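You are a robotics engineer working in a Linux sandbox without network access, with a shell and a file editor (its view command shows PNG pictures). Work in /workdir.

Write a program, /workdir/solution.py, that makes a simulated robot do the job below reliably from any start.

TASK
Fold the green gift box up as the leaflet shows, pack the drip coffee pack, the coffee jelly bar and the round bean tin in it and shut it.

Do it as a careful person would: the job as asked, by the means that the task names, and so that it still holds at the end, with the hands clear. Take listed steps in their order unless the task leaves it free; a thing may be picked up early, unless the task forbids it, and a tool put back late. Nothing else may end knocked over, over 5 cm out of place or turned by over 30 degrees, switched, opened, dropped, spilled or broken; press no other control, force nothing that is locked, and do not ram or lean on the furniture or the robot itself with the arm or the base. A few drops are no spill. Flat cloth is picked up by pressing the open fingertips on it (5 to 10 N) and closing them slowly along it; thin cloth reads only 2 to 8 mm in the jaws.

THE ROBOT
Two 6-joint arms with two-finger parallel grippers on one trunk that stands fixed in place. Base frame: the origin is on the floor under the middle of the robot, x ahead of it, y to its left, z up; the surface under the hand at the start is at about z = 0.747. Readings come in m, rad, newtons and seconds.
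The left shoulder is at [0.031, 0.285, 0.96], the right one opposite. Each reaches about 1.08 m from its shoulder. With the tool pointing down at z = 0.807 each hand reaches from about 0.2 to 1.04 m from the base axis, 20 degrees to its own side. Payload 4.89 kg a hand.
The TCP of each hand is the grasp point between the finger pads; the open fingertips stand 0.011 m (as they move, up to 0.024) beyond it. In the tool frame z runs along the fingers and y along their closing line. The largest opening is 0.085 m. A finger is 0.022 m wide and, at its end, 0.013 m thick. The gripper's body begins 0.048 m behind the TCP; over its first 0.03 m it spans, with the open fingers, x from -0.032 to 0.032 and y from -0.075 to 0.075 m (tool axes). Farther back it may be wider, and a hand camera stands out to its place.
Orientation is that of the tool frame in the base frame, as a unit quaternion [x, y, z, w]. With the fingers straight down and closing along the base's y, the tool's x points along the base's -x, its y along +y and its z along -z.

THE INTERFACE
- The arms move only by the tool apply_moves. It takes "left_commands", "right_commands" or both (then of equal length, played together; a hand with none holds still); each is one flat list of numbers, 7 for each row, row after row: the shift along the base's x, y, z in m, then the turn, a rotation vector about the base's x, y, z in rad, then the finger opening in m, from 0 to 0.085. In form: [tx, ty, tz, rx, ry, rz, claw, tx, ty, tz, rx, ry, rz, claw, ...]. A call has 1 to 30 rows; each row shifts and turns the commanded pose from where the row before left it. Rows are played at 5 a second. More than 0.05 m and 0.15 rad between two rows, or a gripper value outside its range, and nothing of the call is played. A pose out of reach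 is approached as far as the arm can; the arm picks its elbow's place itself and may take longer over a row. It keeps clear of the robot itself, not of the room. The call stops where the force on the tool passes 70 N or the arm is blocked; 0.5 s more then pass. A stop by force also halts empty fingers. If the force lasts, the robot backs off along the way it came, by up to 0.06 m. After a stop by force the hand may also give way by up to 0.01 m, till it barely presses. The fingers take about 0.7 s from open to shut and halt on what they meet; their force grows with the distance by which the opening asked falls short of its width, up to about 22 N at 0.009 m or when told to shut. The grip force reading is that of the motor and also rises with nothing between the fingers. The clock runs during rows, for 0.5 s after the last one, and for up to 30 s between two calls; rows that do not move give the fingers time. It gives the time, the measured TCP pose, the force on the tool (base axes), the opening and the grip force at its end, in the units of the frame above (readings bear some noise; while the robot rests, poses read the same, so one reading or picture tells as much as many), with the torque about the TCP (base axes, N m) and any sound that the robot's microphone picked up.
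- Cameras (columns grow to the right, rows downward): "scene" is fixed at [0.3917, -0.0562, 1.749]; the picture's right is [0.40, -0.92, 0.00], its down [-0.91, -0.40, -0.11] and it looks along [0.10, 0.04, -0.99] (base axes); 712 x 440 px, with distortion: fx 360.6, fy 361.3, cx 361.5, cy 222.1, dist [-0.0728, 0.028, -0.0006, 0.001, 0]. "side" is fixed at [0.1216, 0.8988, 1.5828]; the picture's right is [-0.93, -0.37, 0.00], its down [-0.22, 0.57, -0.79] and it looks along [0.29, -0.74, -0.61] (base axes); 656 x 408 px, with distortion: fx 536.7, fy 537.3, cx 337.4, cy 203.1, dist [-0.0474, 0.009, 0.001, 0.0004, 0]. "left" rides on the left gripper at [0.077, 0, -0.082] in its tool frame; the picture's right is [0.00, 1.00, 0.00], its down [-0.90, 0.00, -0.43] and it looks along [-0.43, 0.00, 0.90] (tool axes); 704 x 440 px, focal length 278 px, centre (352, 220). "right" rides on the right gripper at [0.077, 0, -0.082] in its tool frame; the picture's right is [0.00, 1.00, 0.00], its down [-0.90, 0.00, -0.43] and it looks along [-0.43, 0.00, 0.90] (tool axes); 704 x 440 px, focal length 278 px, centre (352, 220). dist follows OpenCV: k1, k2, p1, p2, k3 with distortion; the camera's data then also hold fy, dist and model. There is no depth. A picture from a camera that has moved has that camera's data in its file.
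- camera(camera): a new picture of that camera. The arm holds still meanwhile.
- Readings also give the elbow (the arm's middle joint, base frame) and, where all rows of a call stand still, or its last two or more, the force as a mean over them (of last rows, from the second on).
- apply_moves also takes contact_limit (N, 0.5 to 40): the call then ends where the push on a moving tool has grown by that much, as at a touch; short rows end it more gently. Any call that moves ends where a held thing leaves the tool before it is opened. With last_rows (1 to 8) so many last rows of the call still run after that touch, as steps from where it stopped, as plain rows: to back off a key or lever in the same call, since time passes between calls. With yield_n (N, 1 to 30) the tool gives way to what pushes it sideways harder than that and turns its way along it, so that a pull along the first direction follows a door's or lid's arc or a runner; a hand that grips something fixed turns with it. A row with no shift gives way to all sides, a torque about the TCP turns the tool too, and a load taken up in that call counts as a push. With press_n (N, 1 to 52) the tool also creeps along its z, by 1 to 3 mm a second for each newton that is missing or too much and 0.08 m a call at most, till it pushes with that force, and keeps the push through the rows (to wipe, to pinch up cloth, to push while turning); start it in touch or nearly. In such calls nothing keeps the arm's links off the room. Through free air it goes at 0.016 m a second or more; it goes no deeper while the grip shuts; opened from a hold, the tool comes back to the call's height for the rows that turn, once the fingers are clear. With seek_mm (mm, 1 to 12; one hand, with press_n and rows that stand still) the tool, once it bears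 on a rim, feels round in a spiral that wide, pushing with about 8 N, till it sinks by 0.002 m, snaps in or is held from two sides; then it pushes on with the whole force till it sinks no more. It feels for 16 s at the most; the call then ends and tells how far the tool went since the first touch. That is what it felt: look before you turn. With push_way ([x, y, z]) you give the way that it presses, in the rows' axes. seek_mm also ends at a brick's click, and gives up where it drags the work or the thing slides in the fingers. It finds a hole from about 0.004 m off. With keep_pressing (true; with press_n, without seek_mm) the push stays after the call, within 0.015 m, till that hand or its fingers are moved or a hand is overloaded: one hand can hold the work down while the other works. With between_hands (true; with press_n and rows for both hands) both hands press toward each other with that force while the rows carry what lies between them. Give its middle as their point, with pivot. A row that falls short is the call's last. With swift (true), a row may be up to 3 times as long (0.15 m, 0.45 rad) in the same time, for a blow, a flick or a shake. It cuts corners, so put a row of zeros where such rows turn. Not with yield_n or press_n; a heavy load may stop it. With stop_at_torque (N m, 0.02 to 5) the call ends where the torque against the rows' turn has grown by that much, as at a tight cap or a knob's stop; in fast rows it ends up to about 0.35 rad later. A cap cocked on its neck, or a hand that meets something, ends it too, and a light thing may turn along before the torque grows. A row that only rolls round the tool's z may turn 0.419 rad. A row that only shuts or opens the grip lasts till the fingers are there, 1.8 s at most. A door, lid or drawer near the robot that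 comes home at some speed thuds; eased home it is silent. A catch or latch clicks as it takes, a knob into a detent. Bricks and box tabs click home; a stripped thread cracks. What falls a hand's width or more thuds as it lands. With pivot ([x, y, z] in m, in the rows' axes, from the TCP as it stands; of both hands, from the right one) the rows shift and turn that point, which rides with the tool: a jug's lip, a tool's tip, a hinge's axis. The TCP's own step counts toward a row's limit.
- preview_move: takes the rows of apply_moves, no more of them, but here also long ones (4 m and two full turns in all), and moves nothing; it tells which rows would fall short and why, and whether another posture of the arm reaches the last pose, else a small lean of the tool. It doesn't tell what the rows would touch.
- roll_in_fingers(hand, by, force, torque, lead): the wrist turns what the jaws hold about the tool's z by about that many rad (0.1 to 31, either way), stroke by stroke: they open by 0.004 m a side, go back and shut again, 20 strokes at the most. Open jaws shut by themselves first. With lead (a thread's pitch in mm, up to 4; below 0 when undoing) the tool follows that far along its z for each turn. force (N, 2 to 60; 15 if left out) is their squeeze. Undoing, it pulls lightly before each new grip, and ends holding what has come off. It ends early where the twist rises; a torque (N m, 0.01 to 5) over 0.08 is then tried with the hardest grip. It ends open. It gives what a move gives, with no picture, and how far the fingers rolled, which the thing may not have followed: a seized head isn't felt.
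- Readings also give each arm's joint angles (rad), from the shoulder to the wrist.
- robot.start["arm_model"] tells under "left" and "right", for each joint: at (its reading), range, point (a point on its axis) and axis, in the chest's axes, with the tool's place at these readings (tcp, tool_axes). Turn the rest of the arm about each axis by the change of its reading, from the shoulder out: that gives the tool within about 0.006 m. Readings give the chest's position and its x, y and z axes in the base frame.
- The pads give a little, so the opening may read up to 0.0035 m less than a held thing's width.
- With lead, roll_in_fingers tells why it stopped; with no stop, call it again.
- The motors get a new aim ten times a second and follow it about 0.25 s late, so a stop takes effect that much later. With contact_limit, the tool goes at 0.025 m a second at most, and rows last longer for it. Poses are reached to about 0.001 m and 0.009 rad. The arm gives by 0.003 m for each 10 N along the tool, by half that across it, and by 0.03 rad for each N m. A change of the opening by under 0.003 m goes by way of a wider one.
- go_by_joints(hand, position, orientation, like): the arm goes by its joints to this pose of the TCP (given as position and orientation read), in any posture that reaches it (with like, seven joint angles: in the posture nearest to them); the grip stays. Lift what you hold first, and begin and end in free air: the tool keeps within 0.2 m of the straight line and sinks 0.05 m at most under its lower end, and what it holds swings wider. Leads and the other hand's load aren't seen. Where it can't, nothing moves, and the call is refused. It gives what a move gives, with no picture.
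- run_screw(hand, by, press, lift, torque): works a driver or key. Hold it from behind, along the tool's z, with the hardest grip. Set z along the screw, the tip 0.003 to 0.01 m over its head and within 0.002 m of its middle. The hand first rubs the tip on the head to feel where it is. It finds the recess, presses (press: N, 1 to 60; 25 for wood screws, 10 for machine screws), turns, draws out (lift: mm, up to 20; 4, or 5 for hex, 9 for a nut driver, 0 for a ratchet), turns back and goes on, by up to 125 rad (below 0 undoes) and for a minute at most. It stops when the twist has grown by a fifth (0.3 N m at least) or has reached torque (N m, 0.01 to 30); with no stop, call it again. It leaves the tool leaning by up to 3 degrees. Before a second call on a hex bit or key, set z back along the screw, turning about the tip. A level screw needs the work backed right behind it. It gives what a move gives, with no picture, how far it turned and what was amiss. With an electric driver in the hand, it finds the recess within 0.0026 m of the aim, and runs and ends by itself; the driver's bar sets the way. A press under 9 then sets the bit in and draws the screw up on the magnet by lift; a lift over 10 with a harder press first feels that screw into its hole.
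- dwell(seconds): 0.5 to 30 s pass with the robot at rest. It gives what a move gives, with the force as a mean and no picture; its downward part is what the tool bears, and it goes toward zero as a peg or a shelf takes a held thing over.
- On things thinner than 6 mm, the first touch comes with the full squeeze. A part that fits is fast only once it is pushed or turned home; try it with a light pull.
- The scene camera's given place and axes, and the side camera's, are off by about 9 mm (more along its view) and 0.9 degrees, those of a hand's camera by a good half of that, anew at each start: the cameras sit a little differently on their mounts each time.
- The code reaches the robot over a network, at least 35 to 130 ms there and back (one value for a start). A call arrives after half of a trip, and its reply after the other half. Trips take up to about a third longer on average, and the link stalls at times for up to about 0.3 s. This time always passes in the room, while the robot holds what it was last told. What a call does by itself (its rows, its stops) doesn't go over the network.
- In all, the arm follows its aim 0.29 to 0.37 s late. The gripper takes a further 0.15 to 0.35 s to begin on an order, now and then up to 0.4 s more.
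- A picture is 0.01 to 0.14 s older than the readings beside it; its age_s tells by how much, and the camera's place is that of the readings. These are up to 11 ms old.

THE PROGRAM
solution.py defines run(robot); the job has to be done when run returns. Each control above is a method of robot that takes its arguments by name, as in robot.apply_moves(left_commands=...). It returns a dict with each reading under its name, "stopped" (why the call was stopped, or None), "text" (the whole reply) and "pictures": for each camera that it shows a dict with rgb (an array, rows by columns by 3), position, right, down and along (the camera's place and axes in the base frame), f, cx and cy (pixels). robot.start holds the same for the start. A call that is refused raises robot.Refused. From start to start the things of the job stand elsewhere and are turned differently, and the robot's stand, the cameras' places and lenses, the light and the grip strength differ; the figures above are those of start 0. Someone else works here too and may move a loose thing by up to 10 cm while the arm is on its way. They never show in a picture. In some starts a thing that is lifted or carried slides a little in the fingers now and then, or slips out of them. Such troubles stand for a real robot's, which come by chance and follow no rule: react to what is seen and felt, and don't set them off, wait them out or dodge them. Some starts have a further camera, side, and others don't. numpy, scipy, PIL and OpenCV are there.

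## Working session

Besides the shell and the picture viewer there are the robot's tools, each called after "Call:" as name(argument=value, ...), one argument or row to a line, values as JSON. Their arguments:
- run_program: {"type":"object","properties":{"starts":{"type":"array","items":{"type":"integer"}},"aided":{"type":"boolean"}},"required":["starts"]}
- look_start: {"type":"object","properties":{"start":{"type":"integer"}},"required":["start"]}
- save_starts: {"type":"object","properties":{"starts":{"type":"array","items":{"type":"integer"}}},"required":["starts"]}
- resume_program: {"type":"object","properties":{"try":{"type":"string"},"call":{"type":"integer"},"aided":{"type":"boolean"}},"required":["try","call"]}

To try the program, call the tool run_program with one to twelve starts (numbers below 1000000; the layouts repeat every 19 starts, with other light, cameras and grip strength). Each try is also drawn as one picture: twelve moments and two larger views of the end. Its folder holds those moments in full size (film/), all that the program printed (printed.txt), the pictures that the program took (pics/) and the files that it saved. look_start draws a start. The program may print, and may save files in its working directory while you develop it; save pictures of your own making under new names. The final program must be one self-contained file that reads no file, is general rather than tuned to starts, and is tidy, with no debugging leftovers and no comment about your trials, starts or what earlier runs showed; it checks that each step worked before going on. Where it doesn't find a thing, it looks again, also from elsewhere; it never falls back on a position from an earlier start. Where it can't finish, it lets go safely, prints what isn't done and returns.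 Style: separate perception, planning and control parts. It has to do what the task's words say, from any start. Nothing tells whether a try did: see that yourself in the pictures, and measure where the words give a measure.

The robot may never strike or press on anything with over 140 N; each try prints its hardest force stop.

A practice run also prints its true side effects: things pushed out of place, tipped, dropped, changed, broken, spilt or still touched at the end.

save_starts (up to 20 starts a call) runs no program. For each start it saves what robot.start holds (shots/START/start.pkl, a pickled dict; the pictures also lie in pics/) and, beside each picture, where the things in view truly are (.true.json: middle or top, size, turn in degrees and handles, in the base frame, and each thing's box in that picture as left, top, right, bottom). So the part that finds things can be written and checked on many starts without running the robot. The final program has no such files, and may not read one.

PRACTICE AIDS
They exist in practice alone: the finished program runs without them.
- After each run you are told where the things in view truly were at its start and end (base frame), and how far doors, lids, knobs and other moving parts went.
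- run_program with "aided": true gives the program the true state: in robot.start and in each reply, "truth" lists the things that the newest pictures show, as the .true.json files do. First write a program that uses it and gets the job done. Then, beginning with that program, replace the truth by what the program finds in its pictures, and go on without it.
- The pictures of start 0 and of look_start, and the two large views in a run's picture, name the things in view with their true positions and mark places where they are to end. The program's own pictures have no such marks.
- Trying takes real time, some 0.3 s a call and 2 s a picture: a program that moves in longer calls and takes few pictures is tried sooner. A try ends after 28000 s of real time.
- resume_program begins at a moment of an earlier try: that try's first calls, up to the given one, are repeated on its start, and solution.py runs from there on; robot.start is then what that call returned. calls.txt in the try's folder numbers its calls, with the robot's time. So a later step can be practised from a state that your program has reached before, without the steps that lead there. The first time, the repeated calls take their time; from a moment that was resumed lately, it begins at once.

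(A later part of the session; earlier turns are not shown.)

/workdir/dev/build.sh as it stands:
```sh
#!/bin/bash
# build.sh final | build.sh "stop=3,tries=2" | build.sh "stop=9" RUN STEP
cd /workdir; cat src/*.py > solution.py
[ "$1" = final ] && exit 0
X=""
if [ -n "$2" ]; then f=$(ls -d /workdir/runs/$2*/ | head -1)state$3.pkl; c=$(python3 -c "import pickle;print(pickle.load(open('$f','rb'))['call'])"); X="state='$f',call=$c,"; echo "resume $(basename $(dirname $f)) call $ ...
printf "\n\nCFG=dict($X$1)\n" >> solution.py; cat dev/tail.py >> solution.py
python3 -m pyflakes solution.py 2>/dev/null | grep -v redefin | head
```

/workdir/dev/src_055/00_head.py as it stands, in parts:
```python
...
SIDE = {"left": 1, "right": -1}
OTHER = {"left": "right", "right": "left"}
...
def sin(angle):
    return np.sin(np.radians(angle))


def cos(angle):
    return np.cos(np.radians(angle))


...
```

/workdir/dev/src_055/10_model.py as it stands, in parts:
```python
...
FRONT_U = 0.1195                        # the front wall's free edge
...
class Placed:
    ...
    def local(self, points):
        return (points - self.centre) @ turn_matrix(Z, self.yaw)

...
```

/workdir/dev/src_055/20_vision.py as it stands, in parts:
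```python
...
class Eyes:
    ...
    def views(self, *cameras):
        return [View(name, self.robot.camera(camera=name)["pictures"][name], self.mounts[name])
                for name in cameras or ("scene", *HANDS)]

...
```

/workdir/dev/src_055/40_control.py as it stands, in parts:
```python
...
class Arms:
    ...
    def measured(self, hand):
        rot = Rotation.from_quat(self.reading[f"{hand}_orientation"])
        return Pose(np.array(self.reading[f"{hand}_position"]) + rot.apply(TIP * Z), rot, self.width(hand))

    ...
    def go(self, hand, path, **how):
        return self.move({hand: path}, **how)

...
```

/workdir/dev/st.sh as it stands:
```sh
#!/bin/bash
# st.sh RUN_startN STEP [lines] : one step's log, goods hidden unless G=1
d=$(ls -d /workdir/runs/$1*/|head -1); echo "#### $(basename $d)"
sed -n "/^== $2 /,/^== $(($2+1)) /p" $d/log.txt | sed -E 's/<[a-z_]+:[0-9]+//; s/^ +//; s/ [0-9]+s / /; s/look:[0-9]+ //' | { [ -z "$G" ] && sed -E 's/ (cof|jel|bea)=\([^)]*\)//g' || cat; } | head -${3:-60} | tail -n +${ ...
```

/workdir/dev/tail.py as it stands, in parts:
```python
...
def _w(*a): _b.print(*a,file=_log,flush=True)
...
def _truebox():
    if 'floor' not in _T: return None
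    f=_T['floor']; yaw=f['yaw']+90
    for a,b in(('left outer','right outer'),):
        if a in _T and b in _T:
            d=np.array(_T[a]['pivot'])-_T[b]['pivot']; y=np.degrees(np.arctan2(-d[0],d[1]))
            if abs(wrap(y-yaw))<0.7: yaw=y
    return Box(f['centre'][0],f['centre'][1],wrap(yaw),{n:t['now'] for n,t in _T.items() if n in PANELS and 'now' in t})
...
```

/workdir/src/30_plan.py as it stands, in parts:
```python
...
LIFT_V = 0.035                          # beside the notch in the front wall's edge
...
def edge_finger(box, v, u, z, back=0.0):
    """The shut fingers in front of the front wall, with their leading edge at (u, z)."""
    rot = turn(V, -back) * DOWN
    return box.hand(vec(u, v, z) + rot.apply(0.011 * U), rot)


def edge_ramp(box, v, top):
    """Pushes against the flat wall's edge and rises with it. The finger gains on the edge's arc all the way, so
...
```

```bash
cd /workdir; sed -n 300,600p src/50_job.py; cat src/60_run.py
```

```text
        """Sets both creases by folding them far past upright and waiting, since the card springs back. The back
        crease is folded by carrying the floor over it while the lid is held flat."""
        arms, hand, other = self.arms, "right", "left"
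        self.hold_front(hand, 90)
        if self.box.value("back") < 50:
            arms.go(other, lid_hold(self.box, other).shifted(0.13 * Z))
            arms.hold_down(other, lid_hold(self.box, other), 15)
            flip = floor_flip(self.box, hand)
            arms.go(hand, flip, speed=0.15)
            arms.wait(9)
            arms.go(hand, flip[:6:-1], speed=0.15)
            arms.lift_off(other)
            arms.shift(other, vec(0, 0.15, 0.12))
            self.park(other)
            arms.go(hand, flip[6::-1], speed=0.15)
            self.check_hold()
            self.expect({"back": 60})
            self.look("back")
        overfold = [front_grip(self.box, hand, wall) for wall in (90, 105, 120, 136.5)]
        arms.go(hand, overfold, speed=0.1)
        arms.wait(9)
        arms.go(hand, overfold[::-1], speed=0.1)
        self.let_front_go()
        self.expect({"front": 80})
        self.look("front", "back")
        check(self.box.value("front") > 70 and self.box.value("back") > 48, "the walls did not stay up")

    # ---- The side walls

    def fold_ears(self, hand):
        arms, s = self.arms, SIDE[hand]
        self.hold_front(OTHER[hand], 80)
        ears = {wall: f"{hand} {wall} ear" for wall in ("front", "back")}
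        arms.go(hand, self.box.hand((-0.05, s * 0.22, 0.2), DOWN))
        for wall, ear in ears.items():
            if self.box.value(ear) < 65:
                sweep, way = ear_sweep(self.box, hand, wall), self.box.way
                arms.go(hand, [sweep[0].shifted(way(0, s * 0.07, 0.09)), sweep[0].shifted(way(0, s * 0.045, 0.015)),
                               sweep[0]])
                arms.go(hand, sweep[1:], speed=0.1)
                arms.wait(7)
                arms.go(hand, [sweep[-2], sweep[-3], sweep[-3].shifted(way(0, s * 0.02, 0.005)),
                               sweep[-3].shifted(way(-0.02, s * 0.06, 0.07))])
                self.expect({ear: 80})
        arms.shift(hand, 0.08 * Z)
        self.park(hand)
        self.look(*ears.values(), "back")
        check(all(self.box.value(ear) >= 65 for ear in ears.values()), f"the {hand} ears did not stay in")

    def raise_side(self, hand):
        """Tips the box a little to get a finger under the side strip, and folds that upright."""
        arms, other, s = self.arms, OTHER[hand], SIDE[hand]
        self.hold_front(other, 80)
        box, level = self.box, arms.aim[other]

        def arc(*stops):
            return [strip_finger(box, hand, *stop) for stop in stops]

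        arms.go(hand, arc((0.2, 35), (0.16, 7)))
        arms.go(other, level.turned(turn(box.way(1, 0, 0), s * 8), box.point(0, -s * FLOOR_V, 0)), speed=0.1)
        arms.go(hand, arc((0.14, 8), (0.12, 10)), speed=0.1)
        arms.go(other, level, speed=0.1)
        # The finger keeps near the strip's free end until that is steeper than the hand, or it jams on a knuckle.
        rise = arc((0.11, 15), (0.107, 25), (0.104, 42), (0.09, 58), (0.07, 70), (0.054, 79), (0.047, 91, 38))
        arms.go(hand, rise, speed=0.1)
        arms.wait(5)
        arms.go(hand, rise[-2:1:-1] + arc((0.14, 20), (0.2, 35)))
        self.park(hand)
        self.expect({f"{hand} outer": 48})
        self.look(f"{hand} outer")
        check(self.box.value(f"{hand} outer") > 35, f"the {hand} wall did not stay up")

    def square_walls(self, hand):
        """With the front wall pinched upright, draws the back wall upright by its ear and keeps both ears down."""
        arms, box = self.arms, self.box
        arms.go(hand, [box.hand((-0.02, SIDE[hand] * 0.17, 0.22), DOWN, 0.068),
                       *[ear_press(box, hand, u, z) for u, z in ((0, 0.2), (0.02, 0.1), (0.033, 0.078))]])
        arms.go(hand, ear_press(box, hand, 0.033, 0.069), speed=0.05)
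        arms.press(hand, 4)
        for _ in range(3):
            arms.shift(hand, box.way(-0.012, 0, 0), speed=0.02, rest=3, press_n=5, push_way=[0, 0, -1])
        arms.press(hand, 12, keep=True, rest=8)
        pressed_to = arms.measured(hand).tip[2] - ear_press(box, hand, 0, EAR_TOP).tip[2]
        check(-0.006 < pressed_to < 0.003, f"the {hand} ears are not held down")
        self.expect({"back": 86})

    def roll_side(self, hand):
        """Rolls a side strip over the ears and presses its tabs home. The ears pass under it only while the front
        and the back wall stand upright, which the other hand sees to until one side is locked."""
        arms, other = self.arms, OTHER[hand]
        locked = self.box.value(f"{other} inner") > 70
        self.hold_front("left" if locked else hand, 89)
        if not locked:
            self.square_walls(other)
            self.let_front_go()
        clicks, box = self.clicks_before.setdefault(hand, arms.clicks), self.box

        def path(*stops):
            return [roll_finger(box, hand, *stop) for stop in stops]

        arms.go(hand, path((0.24, 0.14), (0.21, 0.075)))
        arms.go(hand, path((0.18, 0.078), (0.145, 0.102), (0.11, 0.115), (0.085, 0.112), (0.065, 0.098), (0.055, 0.08),
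                           (0.055, 0.06)), speed=0.08)
        arms.go(hand, path((0.058, 0.045, 0.036), (0.064, 0.03, 0.029)), speed=0.05)
        for stop in path((0.072, 0.018, 0.02), (0.080, 0.014, 0.012), (0.084, 0.014, 0.008), (0.0865, 0.014, 0.003)):
            arms.go(hand, stop, speed=0.03, rest=3)
        check(arms.width(hand) < 0.011, f"the {hand} inner wall did not come flat")
        arms.go(hand, path((0.074, 0.014, 0.03)), rest=2)
        arms.go(hand, path((0.074, 0.09, 0.03), (0.09, 0.11, 0.03)))
        arms.go(hand, rim_press(box, hand, 0.09), rest=2)
        arms.go(hand, rim_press(box, hand, 0.072), speed=0.05)
        for force in (8, 16, 25):
            if force == 8 or arms.clicks < clicks + 2:
                arms.press(hand, force)
        arms.lift_off(hand)
        if not locked:
            arms.lift_off(other, 0.05 * Z)
            arms.shift(other, box.way(-0.03, SIDE[other] * 0.03, 0.06))
        self.let_front_go()
        self.park()
        self.expect(dict.fromkeys((*strip_parts(hand), f"{hand} front ear", f"{hand} back ear"), 90))
        check(arms.clicks >= clicks + 2, f"the {hand} tabs did not click home")
        self.look("back")

    def place_box(self):
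        goal = self.layout.packing_place(self.box)
        if distance(self.box, goal) > 0.02 or abs(self.box.yaw) > 10:
            self.hold_front("left", 89)
            self.slide([goal])
            self.look()

    # ---- Packing and shutting

    def pack(self, kind):
        """Sets a good down in the box where the fingers have room, and slides it toward its place."""
        hand, v, (start, end), pushes = "left", 0.0, SLOTS[kind], 0
        for _ in range(5):
            good = self.find_inside(kind, hand, v)
            if good is None:
                hand, v = self.bring(kind), start
            elif pushes < 2 and not is_in_place(good, self.box):
                self.push(good, hand)
                v, pushes = end, pushes + 1
            else:
                return self.park(hand)
        raise Mishap(f"the {kind.name} is not in the box")

    def find_inside(self, kind, hand, v):
        """The good of this kind in the box, or None."""
        self.arms.go(hand, over_box(self.box, v), rest=1)
        views = [view for view in self.look() if view.name == hand]
        good = find_good(views, kind, around(self.box, FLOOR_V), 0.12)
        return good if good is not None and is_in_box(good, self.box) else None

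    def bring(self, kind):
        """Takes a good from the table into the box, and returns the hand that did it."""
        self.park()
        hand = self.pick(*self.find(kind))
        self.carry(way_to_box(self.arms.aim[hand], hand, self.box, kind))
        self.look()
        slot = in_box(self.box, kind, SLOTS[kind][0])
        self.carry([good_grip(slot, hand, height) for height in (HIGH, 0.075)])
        self.put_down(slot, 0.005, BETWEEN if kind is TIN else 2 * HALF_CARD)
        return hand

    def push(self, good, hand):
        arms, kind, end = self.arms, good.kind, SLOTS[good.kind][1]
        pusher, behind = partial(good_pusher, self.box, kind), -0.004 * np.sign(end)
        start = self.box.local(good.centre)[1] + behind
        arms.go(hand, [pusher(start, 0.08), pusher(start, 0.015)], speed=0.15, rest=1)
        if arms.go(hand, pusher(start), contact_limit=5):
            arms.go(hand, pusher(start, HIGH))
            return
        arms.go(hand, [pusher(end), pusher(end), pusher(end + behind), pusher(end + behind, 0.02)], speed=0.04)
        arms.go(hand, pusher(end + behind, HIGH))

    def fold_flaps(self):
        if self.box.value("tuck") < 45:
            self.fold_wings()
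        else:
            self.clamp_lid()
        self.fold_tuck()

    def fold_wings(self):
        """Folds both wings in and leads them between the side walls, where they stay. Ends with the lid clamped."""
        arms = self.arms
        wings = {hand: self.box.value(f"{hand} wing") for hand in HANDS}
        wings = {hand: 93 if wing > FOLDED else wing for hand, wing in wings.items()}
        self.close_in(lambda box: {hand: [box.hand((0, SIDE[hand] * 0.22, 0.25), DOWN, 0.04),
                                          *[wing_fork(box, hand, wings[hand], 0.04, 0.05, aside) for aside in (0.06, 0)]]
                                   for hand in HANDS})
        box = self.box

        def both(stops, **how):
            arms.move({hand: [wing_fork(state, hand, wings[hand] if wing is None else wing, width)
                              for state, wing, width in stops] for hand in HANDS}, **how)

        def leave(hand):
            fork = partial(wing_fork, with_lid(box, AJAR - 1), hand, 93, 0.03)
            arms.go(hand, fork(aside=0.001), rest=2)
            arms.go(hand, fork(aside=0.008), speed=0.05)
            arms.go(hand, [fork(0.04, 0.008), fork(0.055, 0.09)], speed=0.12)

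        both([(box, None, 0.04)], speed=0.1)
        if lid_angle(box) > 15 and min(wings.values()) < FOLDED:
            both([(box, None, 0.0)], rest=3)
            both([(with_lid(box, shut), None, 0.0) for shut in np.linspace(lid_angle(box), 0, 6)], speed=0.08)
            box = with_lid(box, 0)
        both([(box, None, 0.005)], rest=3)
        both([(box, wing, 0.005) for wing in (20, 40, 60, 80, 100, 94) if wing > min(wings.values())], speed=0.1, spin=34)
        both([(box, 94, 0.0)], rest=3)
        check(all(arms.width(hand) > PINCHED for hand in HANDS), "a wing is not between the fingers")
        if lid_angle(box) < 40:
            both([(with_lid(box, shut), 93, 0.0) for shut in np.linspace(lid_angle(box), 59, 7)[1:]], speed=0.08)
            arms.wait(8)
            box = with_lid(box, 59)
        both([(with_lid(box, shut), 93, 0.0) for shut in np.linspace(lid_angle(box), AJAR - 1, 4)[1:]], speed=0.08)
        leave("left")
        self.box = with_lid(box, AJAR, **{"left wing": 87, "right wing": 93})
        self.look()
        self.box = with_lid(self.box, AJAR)
        self.clamp_lid()
        leave("right")
        self.expect({"right wing": 87})
        self.look("right wing")
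        check(self.box.value("right wing") > FOLDED, "the right wing is outside its wall")

    def clamp_lid(self):
        """The left hand holds the lid still, leaving room for the tuck flap's swing."""
        arms, clamp = self.arms, partial(lid_clamp, self.box, "left")
        arms.go("left", [clamp(0.13), clamp(0.06)])
        arms.go("left", clamp(0), speed=0.06)
        arms.grip("left", WING_DEPTH - 0.008)
        self.check_clamp()

    def check_clamp(self):
        check(self.arms.width("left") > WING_DEPTH - 0.006, "the lid and its left wing are not between the fingers")

    def fold_tuck(self):
        """Folds the tuck flap far enough to set its crease. The finger stays on it when the lid is let go."""
        arms, box, start = self.arms, with_lid(self.box, AJAR), self.box.value("tuck")
        arms.go("right", [tuck_finger(box, "right", start, gap=0.04).shifted(box.way(0, -0.13, 0.02)),
                          tuck_finger(box, "right", start, gap=0.03)])
        arms.go("right", [tuck_finger(box, "right", tuck, back=25 if tuck > 100 else 20)
                          for tuck in (start, 10, 30, 50, 70, 90, 110, 125, 135) if tuck >= start], speed=0.08)
        arms.wait(7)
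        arms.go("right", [tuck_finger(box, "right", tuck, 0.037) for tuck in (115, 95)], speed=0.08)
        self.check_clamp()
        arms.grip("left", 0.072)
        arms.shift("left", arms.aim["left"].rot.apply(-0.12 * Z), speed=0.1)
        self.park("left")
        self.box = with_lid(box, 37, tuck=97)
        self.look()

    def shut_lid(self):
        """Swings the tuck flap's edge in behind the front wall and, without letting go, presses the lid down.
        Only a flap that is inside keeps the lid from springing up again."""
        arms, hand = self.arms, "right"
        path = lid_closing(self.box, hand)
        if hand in self.free_hands():
            astride = path[0].opened(WIDE)
            arms.go(hand, [astride.shifted(astride.rot.apply(-away * Z)) for away in (0.08, 0.03)])
            arms.go(hand, astride, speed=0.05)
            arms.grip(hand, path[0].width)
        arms.go(hand, path, speed=0.04, spin=15)
        arms.wait(8)
        arms.shift(hand, 0.08 * Z)
        self.park()
        arms.wait(3)
        self.box = with_lid(self.box, 90, **dict.fromkeys(LID_PARTS[2:], 88))
        self.look("lid", "tuck", "left wing", "right wing")
        check(min(lid_angle(self.box), self.box.value("tuck")) > 77, "the lid is not shut with its tuck flap inside")
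        check(all(self.box.value(f"{side} wing") > FOLDED for side in HANDS), "a wing is outside its wall")
def run(robot):
    job = Job(robot)
    steps = job.steps()
    for done, (what, action, folds) in enumerate(steps):
        try:
            job.attempt(action, folds)
        except Mishap as mishap:
            with suppress(Mishap):
                job.withdraw()
            print(f"Could not {what}: {mishap}.")
            print("Not done: " + "; ".join(what for what, _, _ in steps[done:]) + ".")
            return
    print("The box is folded, packed and shut.")
```

```bash
cd /workdir; dev/st.sh 055_start48 2 80
```

```text
#### 055_start48
59 close_in:1123 L[0,0,0]w0.0 R[1,0,1]w0.0 
LOOK 62 ag0.98 d0.2 e(-0.2,0.2,-0.4) 
63 raise_front:1281 R[0,-1,0]w0.0 
64 raise_front:1281 R[-1,1,-1]w0.0 
65 raise_front:1281 R[-3,0,11]w0.0 
66 raise_front:1286 L[0,0,-1]w0.0 
67 raise_front:1287 L[-1,-1,1]w0.0 
68 raise_front:1288 L[0,1,0]w5.9 
>> stopped in row 3 (left hand): the force on the tool passed its limit at 70 N (the readings are from after the stop); the commanded pose i
!! Trouble: stopped in row 3 (left hand): the force on the tool passed its limit at 70 N (the readings are from after the stop).
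69 withdraw:1141 L[-1,-1,4]w21.2 
70 withdraw:1142 L[-1,0,0]w21.2 
71 withdraw:1142 L[1,0,-1]w21.2 
72 withdraw:1143 L[0,-1,1]w21.2 
73 withdraw:1142 R[0,0,1]w0.0 
74 withdraw:1142 R[-1,1,0]w0.0 
75 withdraw:1143 R[0,-1,0]w0.0 
76 park:1095 L[0,0,0]w85.2 R[0,0,-1]w85.4 
LOOK 79 ag1.01 d0.2 e(0.6,-0.2,0.0) fr=0/-0
80 close_in:1123 L[-1,-1,0]w0.1 R[-1,1,0]w0.0 
LOOK 83 ag0.98 d0.2 e(-0.1,0.2,-0.1) 
84 raise_front:1281 R[0,1,0]w0.0 
85 raise_front:1281 R[0,0,-1]w0.0 
86 raise_front:1281 R[-4,-1,14]w0.0 
87 raise_front:1286 L[-1,0,0]w0.1 
88 raise_front:1287 L[-1,1,6]w0.1 
89 raise_front:1288 L[-6,1,0]w0.1 x=685 fr=18
90 raise_front:1289  
91 raise_front:1290 L[0,0,0]w0.1 fr=4
92 raise_front:1291 R[0,0,1]w0.0 
93 raise_front:1291 R[1,1,0]w0.0 
LOOK 96 ag1.01 d0.3 e(-0.2,-0.3,-0.2) fr=3/4
97 raise_front:1281 R[0,2,0]w0.0 
98 raise_front:1281 R[0,1,0]w0.0 
99 raise_front:1281 R[-6,0,14]w0.0 
100 raise_front:1286 L[0,0,-1]w0.1 
101 raise_front:1287 L[-1,1,9]w0.1 
102 raise_front:1288 L[-5,0,2]w0.1 x=689 fr=48
103 raise_front:1289  
104 raise_front:1290 L[0,-1,0]w0.1 fr=24
105 raise_front:1291 R[0,0,0]w0.0 
106 raise_front:1291 R[-1,0,1]w0.0 
LOOK 109 ag1.00 d0.4 e(-0.5,0.1,-0.2) fr=24/24
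110 raise_front:1281 R[0,0,0]w0.0 
111 raise_front:1281 R[0,0,0]w0.0 
112 raise_front:1281 R[-4,-1,15]w0.0 
113 raise_front:1296 L[-4,0,-1]w0.1 fr=100
114 raise_front:1297  
115 raise_front:1298 L[0,0,0]w0.1 fr=55
116 raise_front:1299 R[-1,0,0]w0.0 
117 raise_front:1299 R[0,0,1]w0.0 
118 raise_front:1300 L[0,1,0]w0.1 R[1,0,0]w0.0 
119 park:1095 L[0,0,1]w85.2 R[-1,-1,1]w85.4 
LOOK 122 ag1.01 d0.2 e(0.2,-0.5,-0.2) fr=55/55
== 3 slide the blank into place call 122 real 240s
```

```bash
cd /workdir; ls runs/055_start48*/ | head -30; d=$(ls -d runs/055_start48*/); grep -n "" $d/calls.txt | sed -n 60,75p | cut -c1-600; grep -n -E "^(6[3-9]|70|8[6-9]) " $d/printed.txt | cut -c1-700; cat dev/tail.py
```

```text
calls.txt
film
film.png
log.txt
looks.jsonl
pics
printed.txt
solution.py
state1.pkl
state10.pkl
state11.pkl
state12.pkl
state13.pkl
state14.pkl
state15.pkl
state16.pkl
state2.pkl
state3.pkl
state4.pkl
state5.pkl
state6.pkl
state7.pkl
state8.pkl
state9.pkl
60:60 75.7 s camera
61:61 75.8 s camera
62:62 76.0 s camera
63:63 77.8 s apply_moves
64:64 78.8 s apply_moves
65:65 81.0 s apply_moves
66:66 82.2 s apply_moves
67:67 83.7 s apply_moves
68:68 84.8 s apply_moves
69:69 87.2 s apply_moves
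70:70 88.4 s apply_moves
71:71 89.4 s go_by_joints
72:72 91.2 s apply_moves
73:73 92.3 s apply_moves
74:74 93.3 s go_by_joints
75:75 95.1 s apply_moves
# ---------------------------------------------------------------- development tail
import builtins as _b, sys as _sys, pickle as _pk, os as _os, traceback as _tb, time as _time, json as _json
_log=open('log.txt','a')
def print(*a): _b.print('!!',*a,file=_log,flush=True)
def _w(*a): _b.print(*a,file=_log,flush=True)
_T={}; _N=[CFG.get('call',0)]; _last=['']
def _short(n):
    n=n.replace('green gift box','').strip()
    return {'':'floor','front wall':'front','back wall':'back','tuck flap':'tuck'}.get(n,n.replace('lid wing','wing').replace('outer wall','outer').replace('wall top','bridge').replace('inner wall','inner'))
def _ab(n): return ''.join(w[0] for w in n.split()) if ' ' in n else 'lid' if n=='lid' else n[:2]
def _note(r):
    for t in r.get('truth') or []: _T[_short(t['name'])]=t
def _truebox():
    if 'floor' not in _T: return None
    f=_T['floor']; yaw=f['yaw']+90
    for a,b in(('left outer','right outer'),):
        if a in _T and b in _T:
            d=np.array(_T[a]['pivot'])-_T[b]['pivot']; y=np.degrees(np.arctan2(-d[0],d[1]))
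            if abs(wrap(y-yaw))<0.7: yaw=y
    return Box(f['centre'][0],f['centre'][1],wrap(yaw),{n:t['now'] for n,t in _T.items() if n in PANELS and 'now' in t})
def _where():
    f=_sys._getframe(2); out=[]
    while f:
        if isinstance(f.f_locals.get('self'),Job) and f.f_code.co_name not in('attempt','<lambda>'): out.append(f'{f.f_code.co_name}:{f.f_lineno}')
        f=f.f_back
    return '<'.join(out[:2])
_prev={}
class _Spy:
    def __init__(s,robot): s.r=robot; s.start=robot.start; s.Refused=robot.Refused; _note(robot.start)
    def __getattr__(s,name):
        def f(**k):
            _N[0]+=1; r=getattr(s.r,name)(**k); _note(r)
            if name=='camera':
                p=r['pictures'][k['camera']]; p['_n']=_N[0]; return r
            hs=[h for h in HANDS if h+'_commands' in k or k.get('hand')==h]
            line=f"  {_N[0]} {r['t']:.0f}s {_where()} "+' '.join(f"{h[0].upper()}{np.round(r[h+'_force']).astype(int).tolist()}w{r[h+'_width']*1e3:.1f}".replace(' ','') for h in hs)
            b=_truebox()
            if b is not None:
                now={'x':round(b.x*1e3),'y':round(b.y*1e3),'yaw':round(b.yaw),'tilt':_T['floor'].get('tilt',0),**{_ab(n):round(a) for n,a in b.folds.items()}}
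                for kd in GOODS:
                    if kd.name in _T: t=_T[kd.name]; now[kd.name.split()[-2][:3]]=(*[round(x*1e3) for x in t['centre'][:2]],round(t['centre'][2]*1e3-747),round(t['yaw']),t.get('tilt',0))
                ch={n:a for n,a in now.items() if n not in _prev or np.abs(np.subtract(a,_prev[n])).max()>=2}; _prev.update(ch)
                line+=' '+' '.join(f'{n}={a}'.replace(' ','') for n,a in ch.items())
            _w(line)
            for l in r['text'].split('\n'):
                if l.split(':')[0].split('_')[0] not in('t','left','right','chest position','chest axes','stops so far') and 'joints allow' not in l and 'as much as was asked' not in l and l!=_last[0]:
                    _w('   >>',l[:260])
                    if 'hardest' in l: _last[0]=l
            return r
        return f
_fit=fit_box
def fit_box(views,box,unsure,far=False):
    t0=_time.time(); out=_fit(views,box,unsure,far); b=out[0]; t=_truebox()
    line=f"LOOK {_N[0]} {_where()} {'FAR ' if far else ''}ag{out[1]:.2f} d{out[2]*1e3:.1f} "
    if t is not None:
        e=t.local(b.centre)*1e3; line+=f"e({e[0]:.1f},{e[1]:.1f},{wrap(b.yaw-t.yaw):.1f}) "+' '.join(f"{_ab(n)}={b.value(n):.0f}/{a:.0f}" for n,a in t.folds.items() if n in unsure or abs(b.value(n)-a)>6)
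    else: line+=f"({b.x*1e3:.0f},{b.y*1e3:.0f},{b.yaw:.1f}) "+' '.join(f"{_ab(n)}={b.value(n):.0f}" for n in unsure)
    _w(line)
    with open('looks.jsonl','a') as f: f.write(_json.dumps(dict(call=_N[0],where=_where(),pics=[(v._n,v.name,v.mount.tolist()) for v in views],prior=vars(box),unsure=unsure,far=far,got=vars(b),true=t and vars(t)),default=float)+'\n')
    return out
_vi=View.__init__
def _vinit(s,name,picture,mount): _vi(s,name,picture,mount); s._n=picture.get('_n',0)
View.__init__=_vinit
_fg=find_good
def find_good(views,kind,region,*a):
    g=_fg(views,kind,region,*a); t=_T.get(kind.name)
    line=f"GOOD {_N[0]} {kind.name.split()[-2]} "
    if g is None: line+='none'
    else: line+=f"({g.x*1e3:.0f},{g.y*1e3:.0f},{g.yaw:.0f}) q{fit_good(views,g)[1]:.2f}"+(f" e({(g.x-t['centre'][0])*1e3:.1f},{(g.y-t['centre'][1])*1e3:.1f},{0 if kind.is_round else wrap(g.yaw-t['yaw'],180):.0f})" if t else '')
    _w(line); return g
_cal=Eyes.calibrate
def _calibrate(s,views):
    b=_cal(s,views); t=_truebox()
    _w('CAL',b and (round(b.x,4),round(b.y,4),round(b.yaw,2)),b and t and (np.round(t.local(b.centre)*1e3,1)[:2].tolist(),round(wrap(b.yaw-t.yaw),2)),[(v._n,v.name[0]) for v in views]); return b
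Eyes.calibrate=_calibrate
if CFG.get('split'):
    _mv=Arms.move
    def _move(s,paths,**k):
        global MOST_ROWS
        low=min(p.tip[2] for h,path in paths.items() for p in (path if isinstance(path,list) else [path])+[s.aim[h]])
        MOST_ROWS=CFG['split'] if low<TABLE+0.2 and not({'press_n','contact_limit'}&set(k)) else 30
        return _mv(s,paths,**k)
    Arms.move=_move
def run(robot):
    job=Job(_Spy(robot)); first=0; t0=_time.time()
    if 'state' in CFG:
        st=_pk.load(open(CFG['state'],'rb')); first=st['step']; job.eyes.mounts=st['mounts']; job.holder=st['holder']; _T.update(st['truth'])
        job.box=Box(**st['box']); job.layout=Layout(st['table'],Placed(0,st['y0'])); job.arms.aim={h:Pose(t,Rotation.from_quat(q),w) for h,(t,q,w) in st['aim'].items()}; y0=st['y0']
    if 'exp' in CFG:
        try: exec(open('/workdir/dev/'+CFG['exp']+'.py').read(),{**globals(),'job':job,'arms':job.arms})
        except Exception: _w('!! CRASH',_tb.format_exc())
        return
    steps=job.steps()
    for i,(what,action,folds) in list(enumerate(steps))[first:CFG.get('stop',99)]:
        _w(f'== {i} {what} call {_N[0]} real {_time.time()-t0:.0f}s')
        if i:
            if i==1: y0=job.box.y
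            _pk.dump(dict(step=i,call=_N[0],mounts=job.eyes.mounts,holder=job.holder,truth=_T,box=vars(job.box),table=job.layout.table,y0=y0,aim={h:(p.tip,p.rot.as_quat(),p.width) for h,p in job.arms.aim.items()}),open(f'state{i}.pkl','wb'))
        try: job.attempt(action,folds,CFG.get('tries',4))
        except Mishap as m:
            _w('!! FAILED',what,m); _b.print('FAILED',what)
            with suppress(Mishap): job.withdraw()
            return
        except Exception: _w('!! CRASH',_tb.format_exc()); _b.print('CRASH',what); return
    _w(f'== end call {_N[0]} real {_time.time()-t0:.0f}s'); _b.print('END')
```

```bash
cd /workdir; cat dev/peaks.py; cat dev/st.sh
```

```text
import sys,re,glob,collections
import numpy as np
src=None; out=collections.OrderedDict()
dirs=sorted(glob.glob(f'/workdir/runs/{sys.argv[1]}*/'))
for k,d in enumerate(dirs):
    step=0
    for l in open(d+'log.txt'):
        if l.startswith('== '): step=l.split()[1]
        m=re.match(r'\s+(\d+) \d+s (\S+) ',l)
        if not m: continue
        for h,f in re.findall(r'([LR])\[([-\d,]+)\]',l):
            f=np.array(eval(f)); e=out.setdefault((step,m[2].split('<')[0],h),[(0,None,None)]*len(dirs))
            if np.linalg.norm(f)>e[k][0]: e[k]=(np.linalg.norm(f),f.tolist(),m[1])
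for key,e in out.items():
    if max(x[0] for x in e)>float(sys.argv[2]): print(*key,*[f'{x[1]}@{x[2]}'.replace(' ','') for x in e])
#!/bin/bash
# st.sh RUN_startN STEP [lines] : one step's log, goods hidden unless G=1
d=$(ls -d /workdir/runs/$1*/|head -1); echo "#### $(basename $d)"
sed -n "/^== $2 /,/^== $(($2+1)) /p" $d/log.txt | sed -E 's/<[a-z_]+:[0-9]+//; s/^ +//; s/ [0-9]+s / /; s/look:[0-9]+ //' | { [ -z "$G" ] && sed -E 's/ (cof|jel|bea)=\([^)]*\)//g' || cat; } | head -${3:-60} | tail -n +${4:-2} | cut -c1-${W:-140}
```

```bash
cd /workdir; d=$(ls -d runs/055_start48*/); grep -n -E "^  (5[6-9]|6[3-9]|70|8[4-9]) " $d/log.txt | cut -c1-300; grep -A2 "^  68 " $d/log.txt; ls $d/pics | sed -n 20,40p; ls $d/film; for s in 38 39 41 44 45 47 48 49 50 54; do echo s$s; grep -E "raise_front:128[78]" runs/055_start$s*/log.txt | cut -c1-100; done
```

```text
49:  59 76s close_in:1123<raise_front:1278 L[0,0,0]w0.0 R[1,0,1]w0.0 
51:  63 78s raise_front:1281 R[0,-1,0]w0.0 
52:  64 79s raise_front:1281 R[-1,1,-1]w0.0 
53:  65 81s raise_front:1281 R[-3,0,11]w0.0 
54:  66 82s raise_front:1286 L[0,0,-1]w0.0 
55:  67 84s raise_front:1287 L[-1,-1,1]w0.0 
56:  68 85s raise_front:1288 L[0,1,0]w5.9 
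59:  69 87s withdraw:1141 L[-1,-1,4]w21.2 
60:  70 88s withdraw:1142 L[-1,0,0]w21.2 
70:  84 103s raise_front:1281 R[0,1,0]w0.0 
71:  85 104s raise_front:1281 R[0,0,-1]w0.0 
72:  86 106s raise_front:1281 R[-4,-1,14]w0.0 
73:  87 107s raise_front:1286 L[-1,0,0]w0.1 
74:  88 109s raise_front:1287 L[-1,1,6]w0.1 
75:  89 111s raise_front:1288 L[-6,1,0]w0.1 x=685 fr=18
  68 85s raise_front:1288 L[0,1,0]w5.9 
   >> stopped in row 3 (left hand): the force on the tool passed its limit at 70 N (the readings are from after the stop); the commanded pose is now the measured one
!! Trouble: stopped in row 3 (left hand): the force on the tool passed its limit at 70 N (the readings are from after the stop).
012_right.png
014_scene.json
014_scene.png
015_right.json
015_right.png
016_left.json
016_left.png
017_side.json
017_side.png
018_scene.json
018_scene.png
019_left.json
019_left.png
020_right.json
020_right.png
022_left.json
022_left.png
025_left.json
025_left.png
039_scene.json
039_scene.png
00_0s.png
01_57s.png
02_139s.png
03_229s.png
04_359s.png
05_423s.png
06_533s.png
07_585s.png
08_627s.png
09_650s.png
10_712s.png
11_763s.png
s38
  67 80s raise_front:1287 L[0,-1,0]w0.0 
  68 83s raise_front:1288 L[-7,-1,0]w0.0 x=397 fr=20
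  80 98s raise_front:1287 L[0,0,0]w0.0 
  81 102s raise_front:1288 L[-3,-1,0]w0.0 tilt=2 ba=2 fr=47
s39
  47 58s raise_front:1287 L[-3,1,10]w0.0 
  48 60s raise_front:1288 L[-8,2,0]w0.0 x=696 y=-26 fr=16
  60 75s raise_front:1287 L[-1,2,9]w0.0 
  61 78s raise_front:1288 L[-11,4,2]w0.0 x=701 fr=19
  73 93s raise_front:1287 L[-2,0,7]w0.0 
  74 96s raise_front:1288 L[-2,2,0]w0.0 x=705 fr=50
s41
  67 84s raise_front:1287 R[-1,-2,8]w0.0 
  68 86s raise_front:1288 R[-8,-4,1]w0.0 x=648 fr=16
  80 101s raise_front:1287 R[-2,-1,7]w0.0 
  81 105s raise_front:1288 R[-4,0,2]w0.0 x=655 y=101 fr=46
s44
  54 61s raise_front:1287 R[0,0,4]w0.0 
  55 64s raise_front:1288 R[-6,-6,1]w0.0 x=689 y=70 fr=19
  67 78s raise_front:1287 R[0,0,1]w0.0 
  68 82s raise_front:1288 R[-3,-2,2]w0.0 x=693 y=72 fr=51
s45
  67 82s raise_front:1287 R[-1,0,6]w0.0 
  68 84s raise_front:1288 R[-8,-3,0]w0.0 x=704 y=34 fr=18
  80 99s raise_front:1287 R[-2,-2,9]w0.0 
  81 102s raise_front:1288 R[-4,-2,3]w0.0 x=709 y=36 fr=48
s47
  87 106s raise_front:1287 R[-1,-2,8]w0.0 
  88 109s raise_front:1288 R[-10,-1,1]w0.0 x=756 fr=18
  100 124s raise_front:1287 R[-2,0,7]w0.0 
  101 127s raise_front:1288 R[-3,-1,1]w0.0 x=759 fr=48
s48
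  67 84s raise_front:1287 L[-1,-1,1]w0.0 
  68 85s raise_front:1288 L[0,1,0]w5.9 
  88 109s raise_front:1287 L[-1,1,6]w0.1 
  89 111s raise_front:1288 L[-6,1,0]w0.1 x=685 fr=18
  101 127s raise_front:1287 L[-1,1,9]w0.1 
  102 131s raise_front:1288 L[-5,0,2]w0.1 x=689 fr=48
s49
  31 35s raise_front:1287 L[1,0,0]w0.0 
  32 37s raise_front:1288 L[-9,2,2]w0.0 x=506 fr=22
  44 52s raise_front:1287 L[0,0,0]w0.0 
  45 55s raise_front:1288 L[-2,0,-1]w0.0 x=508 tilt=2 ba=2 fr=48
s50
  67 87s raise_front:1287 L[0,-1,5]w0.0 
  68 90s raise_front:1288 L[-7,-1,0]w0.0 x=670 fr=18
  80 105s raise_front:1287 L[-3,1,10]w0.0 
  81 109s raise_front:1288 L[-4,0,1]w0.0 x=676 fr=48
s54
  87 104s raise_front:1287 L[-2,1,9]w0.1 
  88 106s raise_front:1288 L[-10,3,1]w0.1 x=602 y=22 fr=17
  100 122s raise_front:1287 L[-3,1,10]w0.1 
  101 125s raise_front:1288 L[-5,0,2]w0.1 x=608 fr=47
```

```bash
cd /workdir; grep -h -i "hardest\|force on the tool passed" runs/05*/log.txt runs/05*/printed.txt | cut -c1-220 | sort | uniq -c | head; grep -l "force on the tool passed" runs/0[345]*/log.txt; cat dev/e1.py | head -30; ls runs | tail -15
```

```text
      1    >> stopped in row 3 (left hand): the force on the tool passed its limit at 70 N (the readings are from after the stop); the commanded pose is now the measured one
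      1 !! Trouble: stopped in row 3 (left hand): the force on the tool passed its limit at 70 N (the readings are from after the stop).
runs/055_start48/log.txt
hand='right'; other='left'; s=-1
job.hold_front(other,80)
box, level = job.box, arms.aim[other]
def arc(*stops): return [strip_finger(box, hand, *stop) for stop in stops]
arms.go(hand, arc((0.2, 35), (0.16, 7)))
arms.go(other, level.turned(turn(box.way(1, 0, 0), s * 8), box.point(0, -s * FLOOR_V, 0)), speed=0.1)
arms.go(hand, arc((0.14, 8), (0.12, 10)), speed=0.1)
arms.go(other, level, speed=0.1)
for st in ((0.11,15),(0.107,25),(0.105,35),(0.103,45),(0.097,52),(0.09,58),(0.08,64),(0.07,70),(0.054,79),(0.047,91,38)):
    arms.go(hand, arc(st), speed=0.1)
    job.eyes.views('scene')
    _w('AT',st,{k:_T[k]['now'] for k in ('right outer','right bridge','right inner')})
arms.wait(5)
arms.go(hand, arc((0.054,79),(0.07,70),(0.09,58),(0.105,40),(0.14,20),(0.2,35)))
job.park(hand)
job.expect({f"{hand} outer": 49, f"{hand} bridge": 2})
job.look(f"{hand} outer")
052_start33
053_start33
054_start21
054_start24
054_start33
055_start38
055_start39
055_start41
055_start44
055_start45
055_start47
055_start48
055_start49
055_start50
055_start54
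```

```bash
cd /workdir; cat > dev/e1.py <<'EOF'
box=job.box
hand = "left" if sin(box.yaw) < 0.1 else "right"
other, v = OTHER[hand], LIFT_V * SIDE[hand] * (1 if cos(box.yaw) > 0 else -1)
arms.aim[hand]=edge_finger(box, v, -FRONT_U - 0.005, -0.004)
_w('box',box.x,box.y,box.yaw,'true',_truebox() and (_truebox().x,_truebox().y,_truebox().yaw))
_w('at',box.local(arms.measured(hand).tip)*1e3, 'other', box.local(arms.measured(other).tip)*1e3)
_w('joints',arms.reading['left_joint angles'],arms.reading['left_elbow'],arms.reading['right_elbow'])
try:
    arms.go(hand, edge_ramp(box, v, 0.02), speed=0.03)
except Mishap as m:
    _w('MISHAP',m)
_w(arms.reading['text'])
_w('at',box.local(arms.measured(hand).tip)*1e3)
job.eyes.views()
EOF
dev/build.sh "exp='e1'" 055_start48 2
```

```text
resume 055_start48 call 58
```

Call:
resume_program(
  try="055_start48",
  call=67,
  aided=true,
)

```text
start 48: the program ran to its end; ended at 86 s after 4 calls; force stops 0; side effects: gift is still touched; gift front is still touched; picture: runs/056_start48/film.png
truly, at the start (base frame, m): green gift box middle [0.677, -0.052, 0.748], turned -98.0 degrees; drip coffee pack middle [0.665, 0.262, 0.758], turned 97.0 degrees; green gift box inside top [0.681, -0.052, 0.749], turned -98.0 degrees; coffee jelly bar middle [0.722, 0.346, 0.757], turned -180.0 degrees; round bean tin middle [0.62, -0.37, 0.758], turned -73.0 degrees; green gift box right front ear middle [0.575, -0.151, 0.748], turned to -0.0 degrees (shut 90.0, open 0.0); green gift box right wall top middle [0.654, -0.207, 0.748], turned to 0.0 degrees (shut 90.0, open 0.0); green gift box right outer wall middle [0.659, -0.173, 0.748], turned to -0.0 degrees (shut 90.0, open 0.0); green gift box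 right inner wall middle [0.649, -0.241, 0.748], turned to 0.0 degrees (shut 90.0, open 0.0); green gift box front wall middle [0.59, -0.039, 0.748], turned to 0.0 degrees (shut 90.0, open 0.0); green gift box left front ear middle [0.608, 0.073, 0.748], turned to -0.0 degrees (shut 90.0, open 0.0); green gift box left inner wall middle [0.705, 0.137, 0.748], turned to 0.0 degrees (shut 90.0, open 0.0); green gift box left wall top middle [0.7, 0.104, 0.748], turned to 0.0 degrees (shut 90.0, open 0.0); green gift box right back ear middle [0.746, -0.176, 0.748], turned to 0.0 degrees (shut 90.0, open 0.0); green gift box left outer wall middle [0.695, 0.07, 0.748], turned to -0.0 degrees (shut 90.0, open 0.0); green gift box back wall middle [0.764, -0.065, 0.748], turned to -0.0 degrees (shut 90.0, open 0.0)
truly, at the end (base frame, m): green gift box middle [0.683, -0.052, 0.748], turned -98.0 degrees; drip coffee pack middle [0.816, 0.299, 0.758], turned -180.0 degrees; green gift box inside top [0.687, -0.053, 0.749], turned -98.0 degrees; coffee jelly bar middle [0.723, 0.416, 0.757], turned 180.0 degrees; round bean tin middle [0.62, -0.37, 0.758], turned -73.0 degrees; green gift box back wall middle [0.77, -0.065, 0.748], turned to 0.0 degrees (shut 90.0, open 0.0); green gift box front wall middle [0.598, -0.04, 0.758], turned to 18.1 degrees (shut 90.0, open 0.0); green gift box left front ear middle [0.616, 0.072, 0.757], turned to 0.0 degrees (shut 90.0, open 0.0); green gift box left back ear middle [0.785, 0.047, 0.748], turned to 0.0 degrees (shut 90.0, open 0.0); green gift box left outer wall middle [0.701, 0.069, 0.748], turned to 0.1 degrees (shut 90.0, open 0.0); green gift box left wall top middle [0.706, 0.103, 0.748], turned to -0.0 degrees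 (shut 90.0, open 0.0); green gift box lid middle [0.856, -0.078, 0.748], turned to -0.0 degrees (shut 90.0, open 0.0); green gift box right back ear middle [0.752, -0.177, 0.748], turned to 0.0 degrees (shut 90.0, open 0.0); green gift box right outer wall middle [0.665, -0.174, 0.748], turned to 0.1 degrees (shut 90.0, open 0.0); green gift box right front ear middle [0.583, -0.152, 0.757], turned to 0.0 degrees (shut 90.0, open 0.0); green gift box left lid wing middle [0.873, 0.027, 0.748], turned to 0.0 degrees (shut 90.0, open 0.0)
truly, parts that move: green gift box right front ear turns from 90 (shut) to 0 (open) degrees: -0 at the start, -0 to -0 on the way, 0 at the end; green gift box right wall top turns from 90 (shut) to 0 (open) degrees: 0 at the start, 0 to 0 on the way, 0 at the end; green gift box right outer wall turns from 90 (shut) to 0 (open) degrees: -0 at the start, -0 to 0.1 on the way, 0.1 at the end; green gift box right inner wall turns from 90 (shut) to 0 (open) degrees: 0 at the start, 0 to 0 on the way, 0 at the end; green gift box front wall turns from 90 (shut) to 0 (open) degrees: 0 at the start, 0 to 18.1 on the way, 18.1 at the end; green gift box left front ear turns from 90 (shut) to 0 (open) degrees: -0 at the start, -0 to -0 on the way, 0 at the end; green gift box left inner wall turns from 90 (shut) to 0 (open) degrees: 0 at the start, 0 to 0 on the way, -0 at the end; green gift box left wall top turns from 90 (shut) to 0 (open) degrees: 0 at the start, 0 to 0 on the way, -0 at the end
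```

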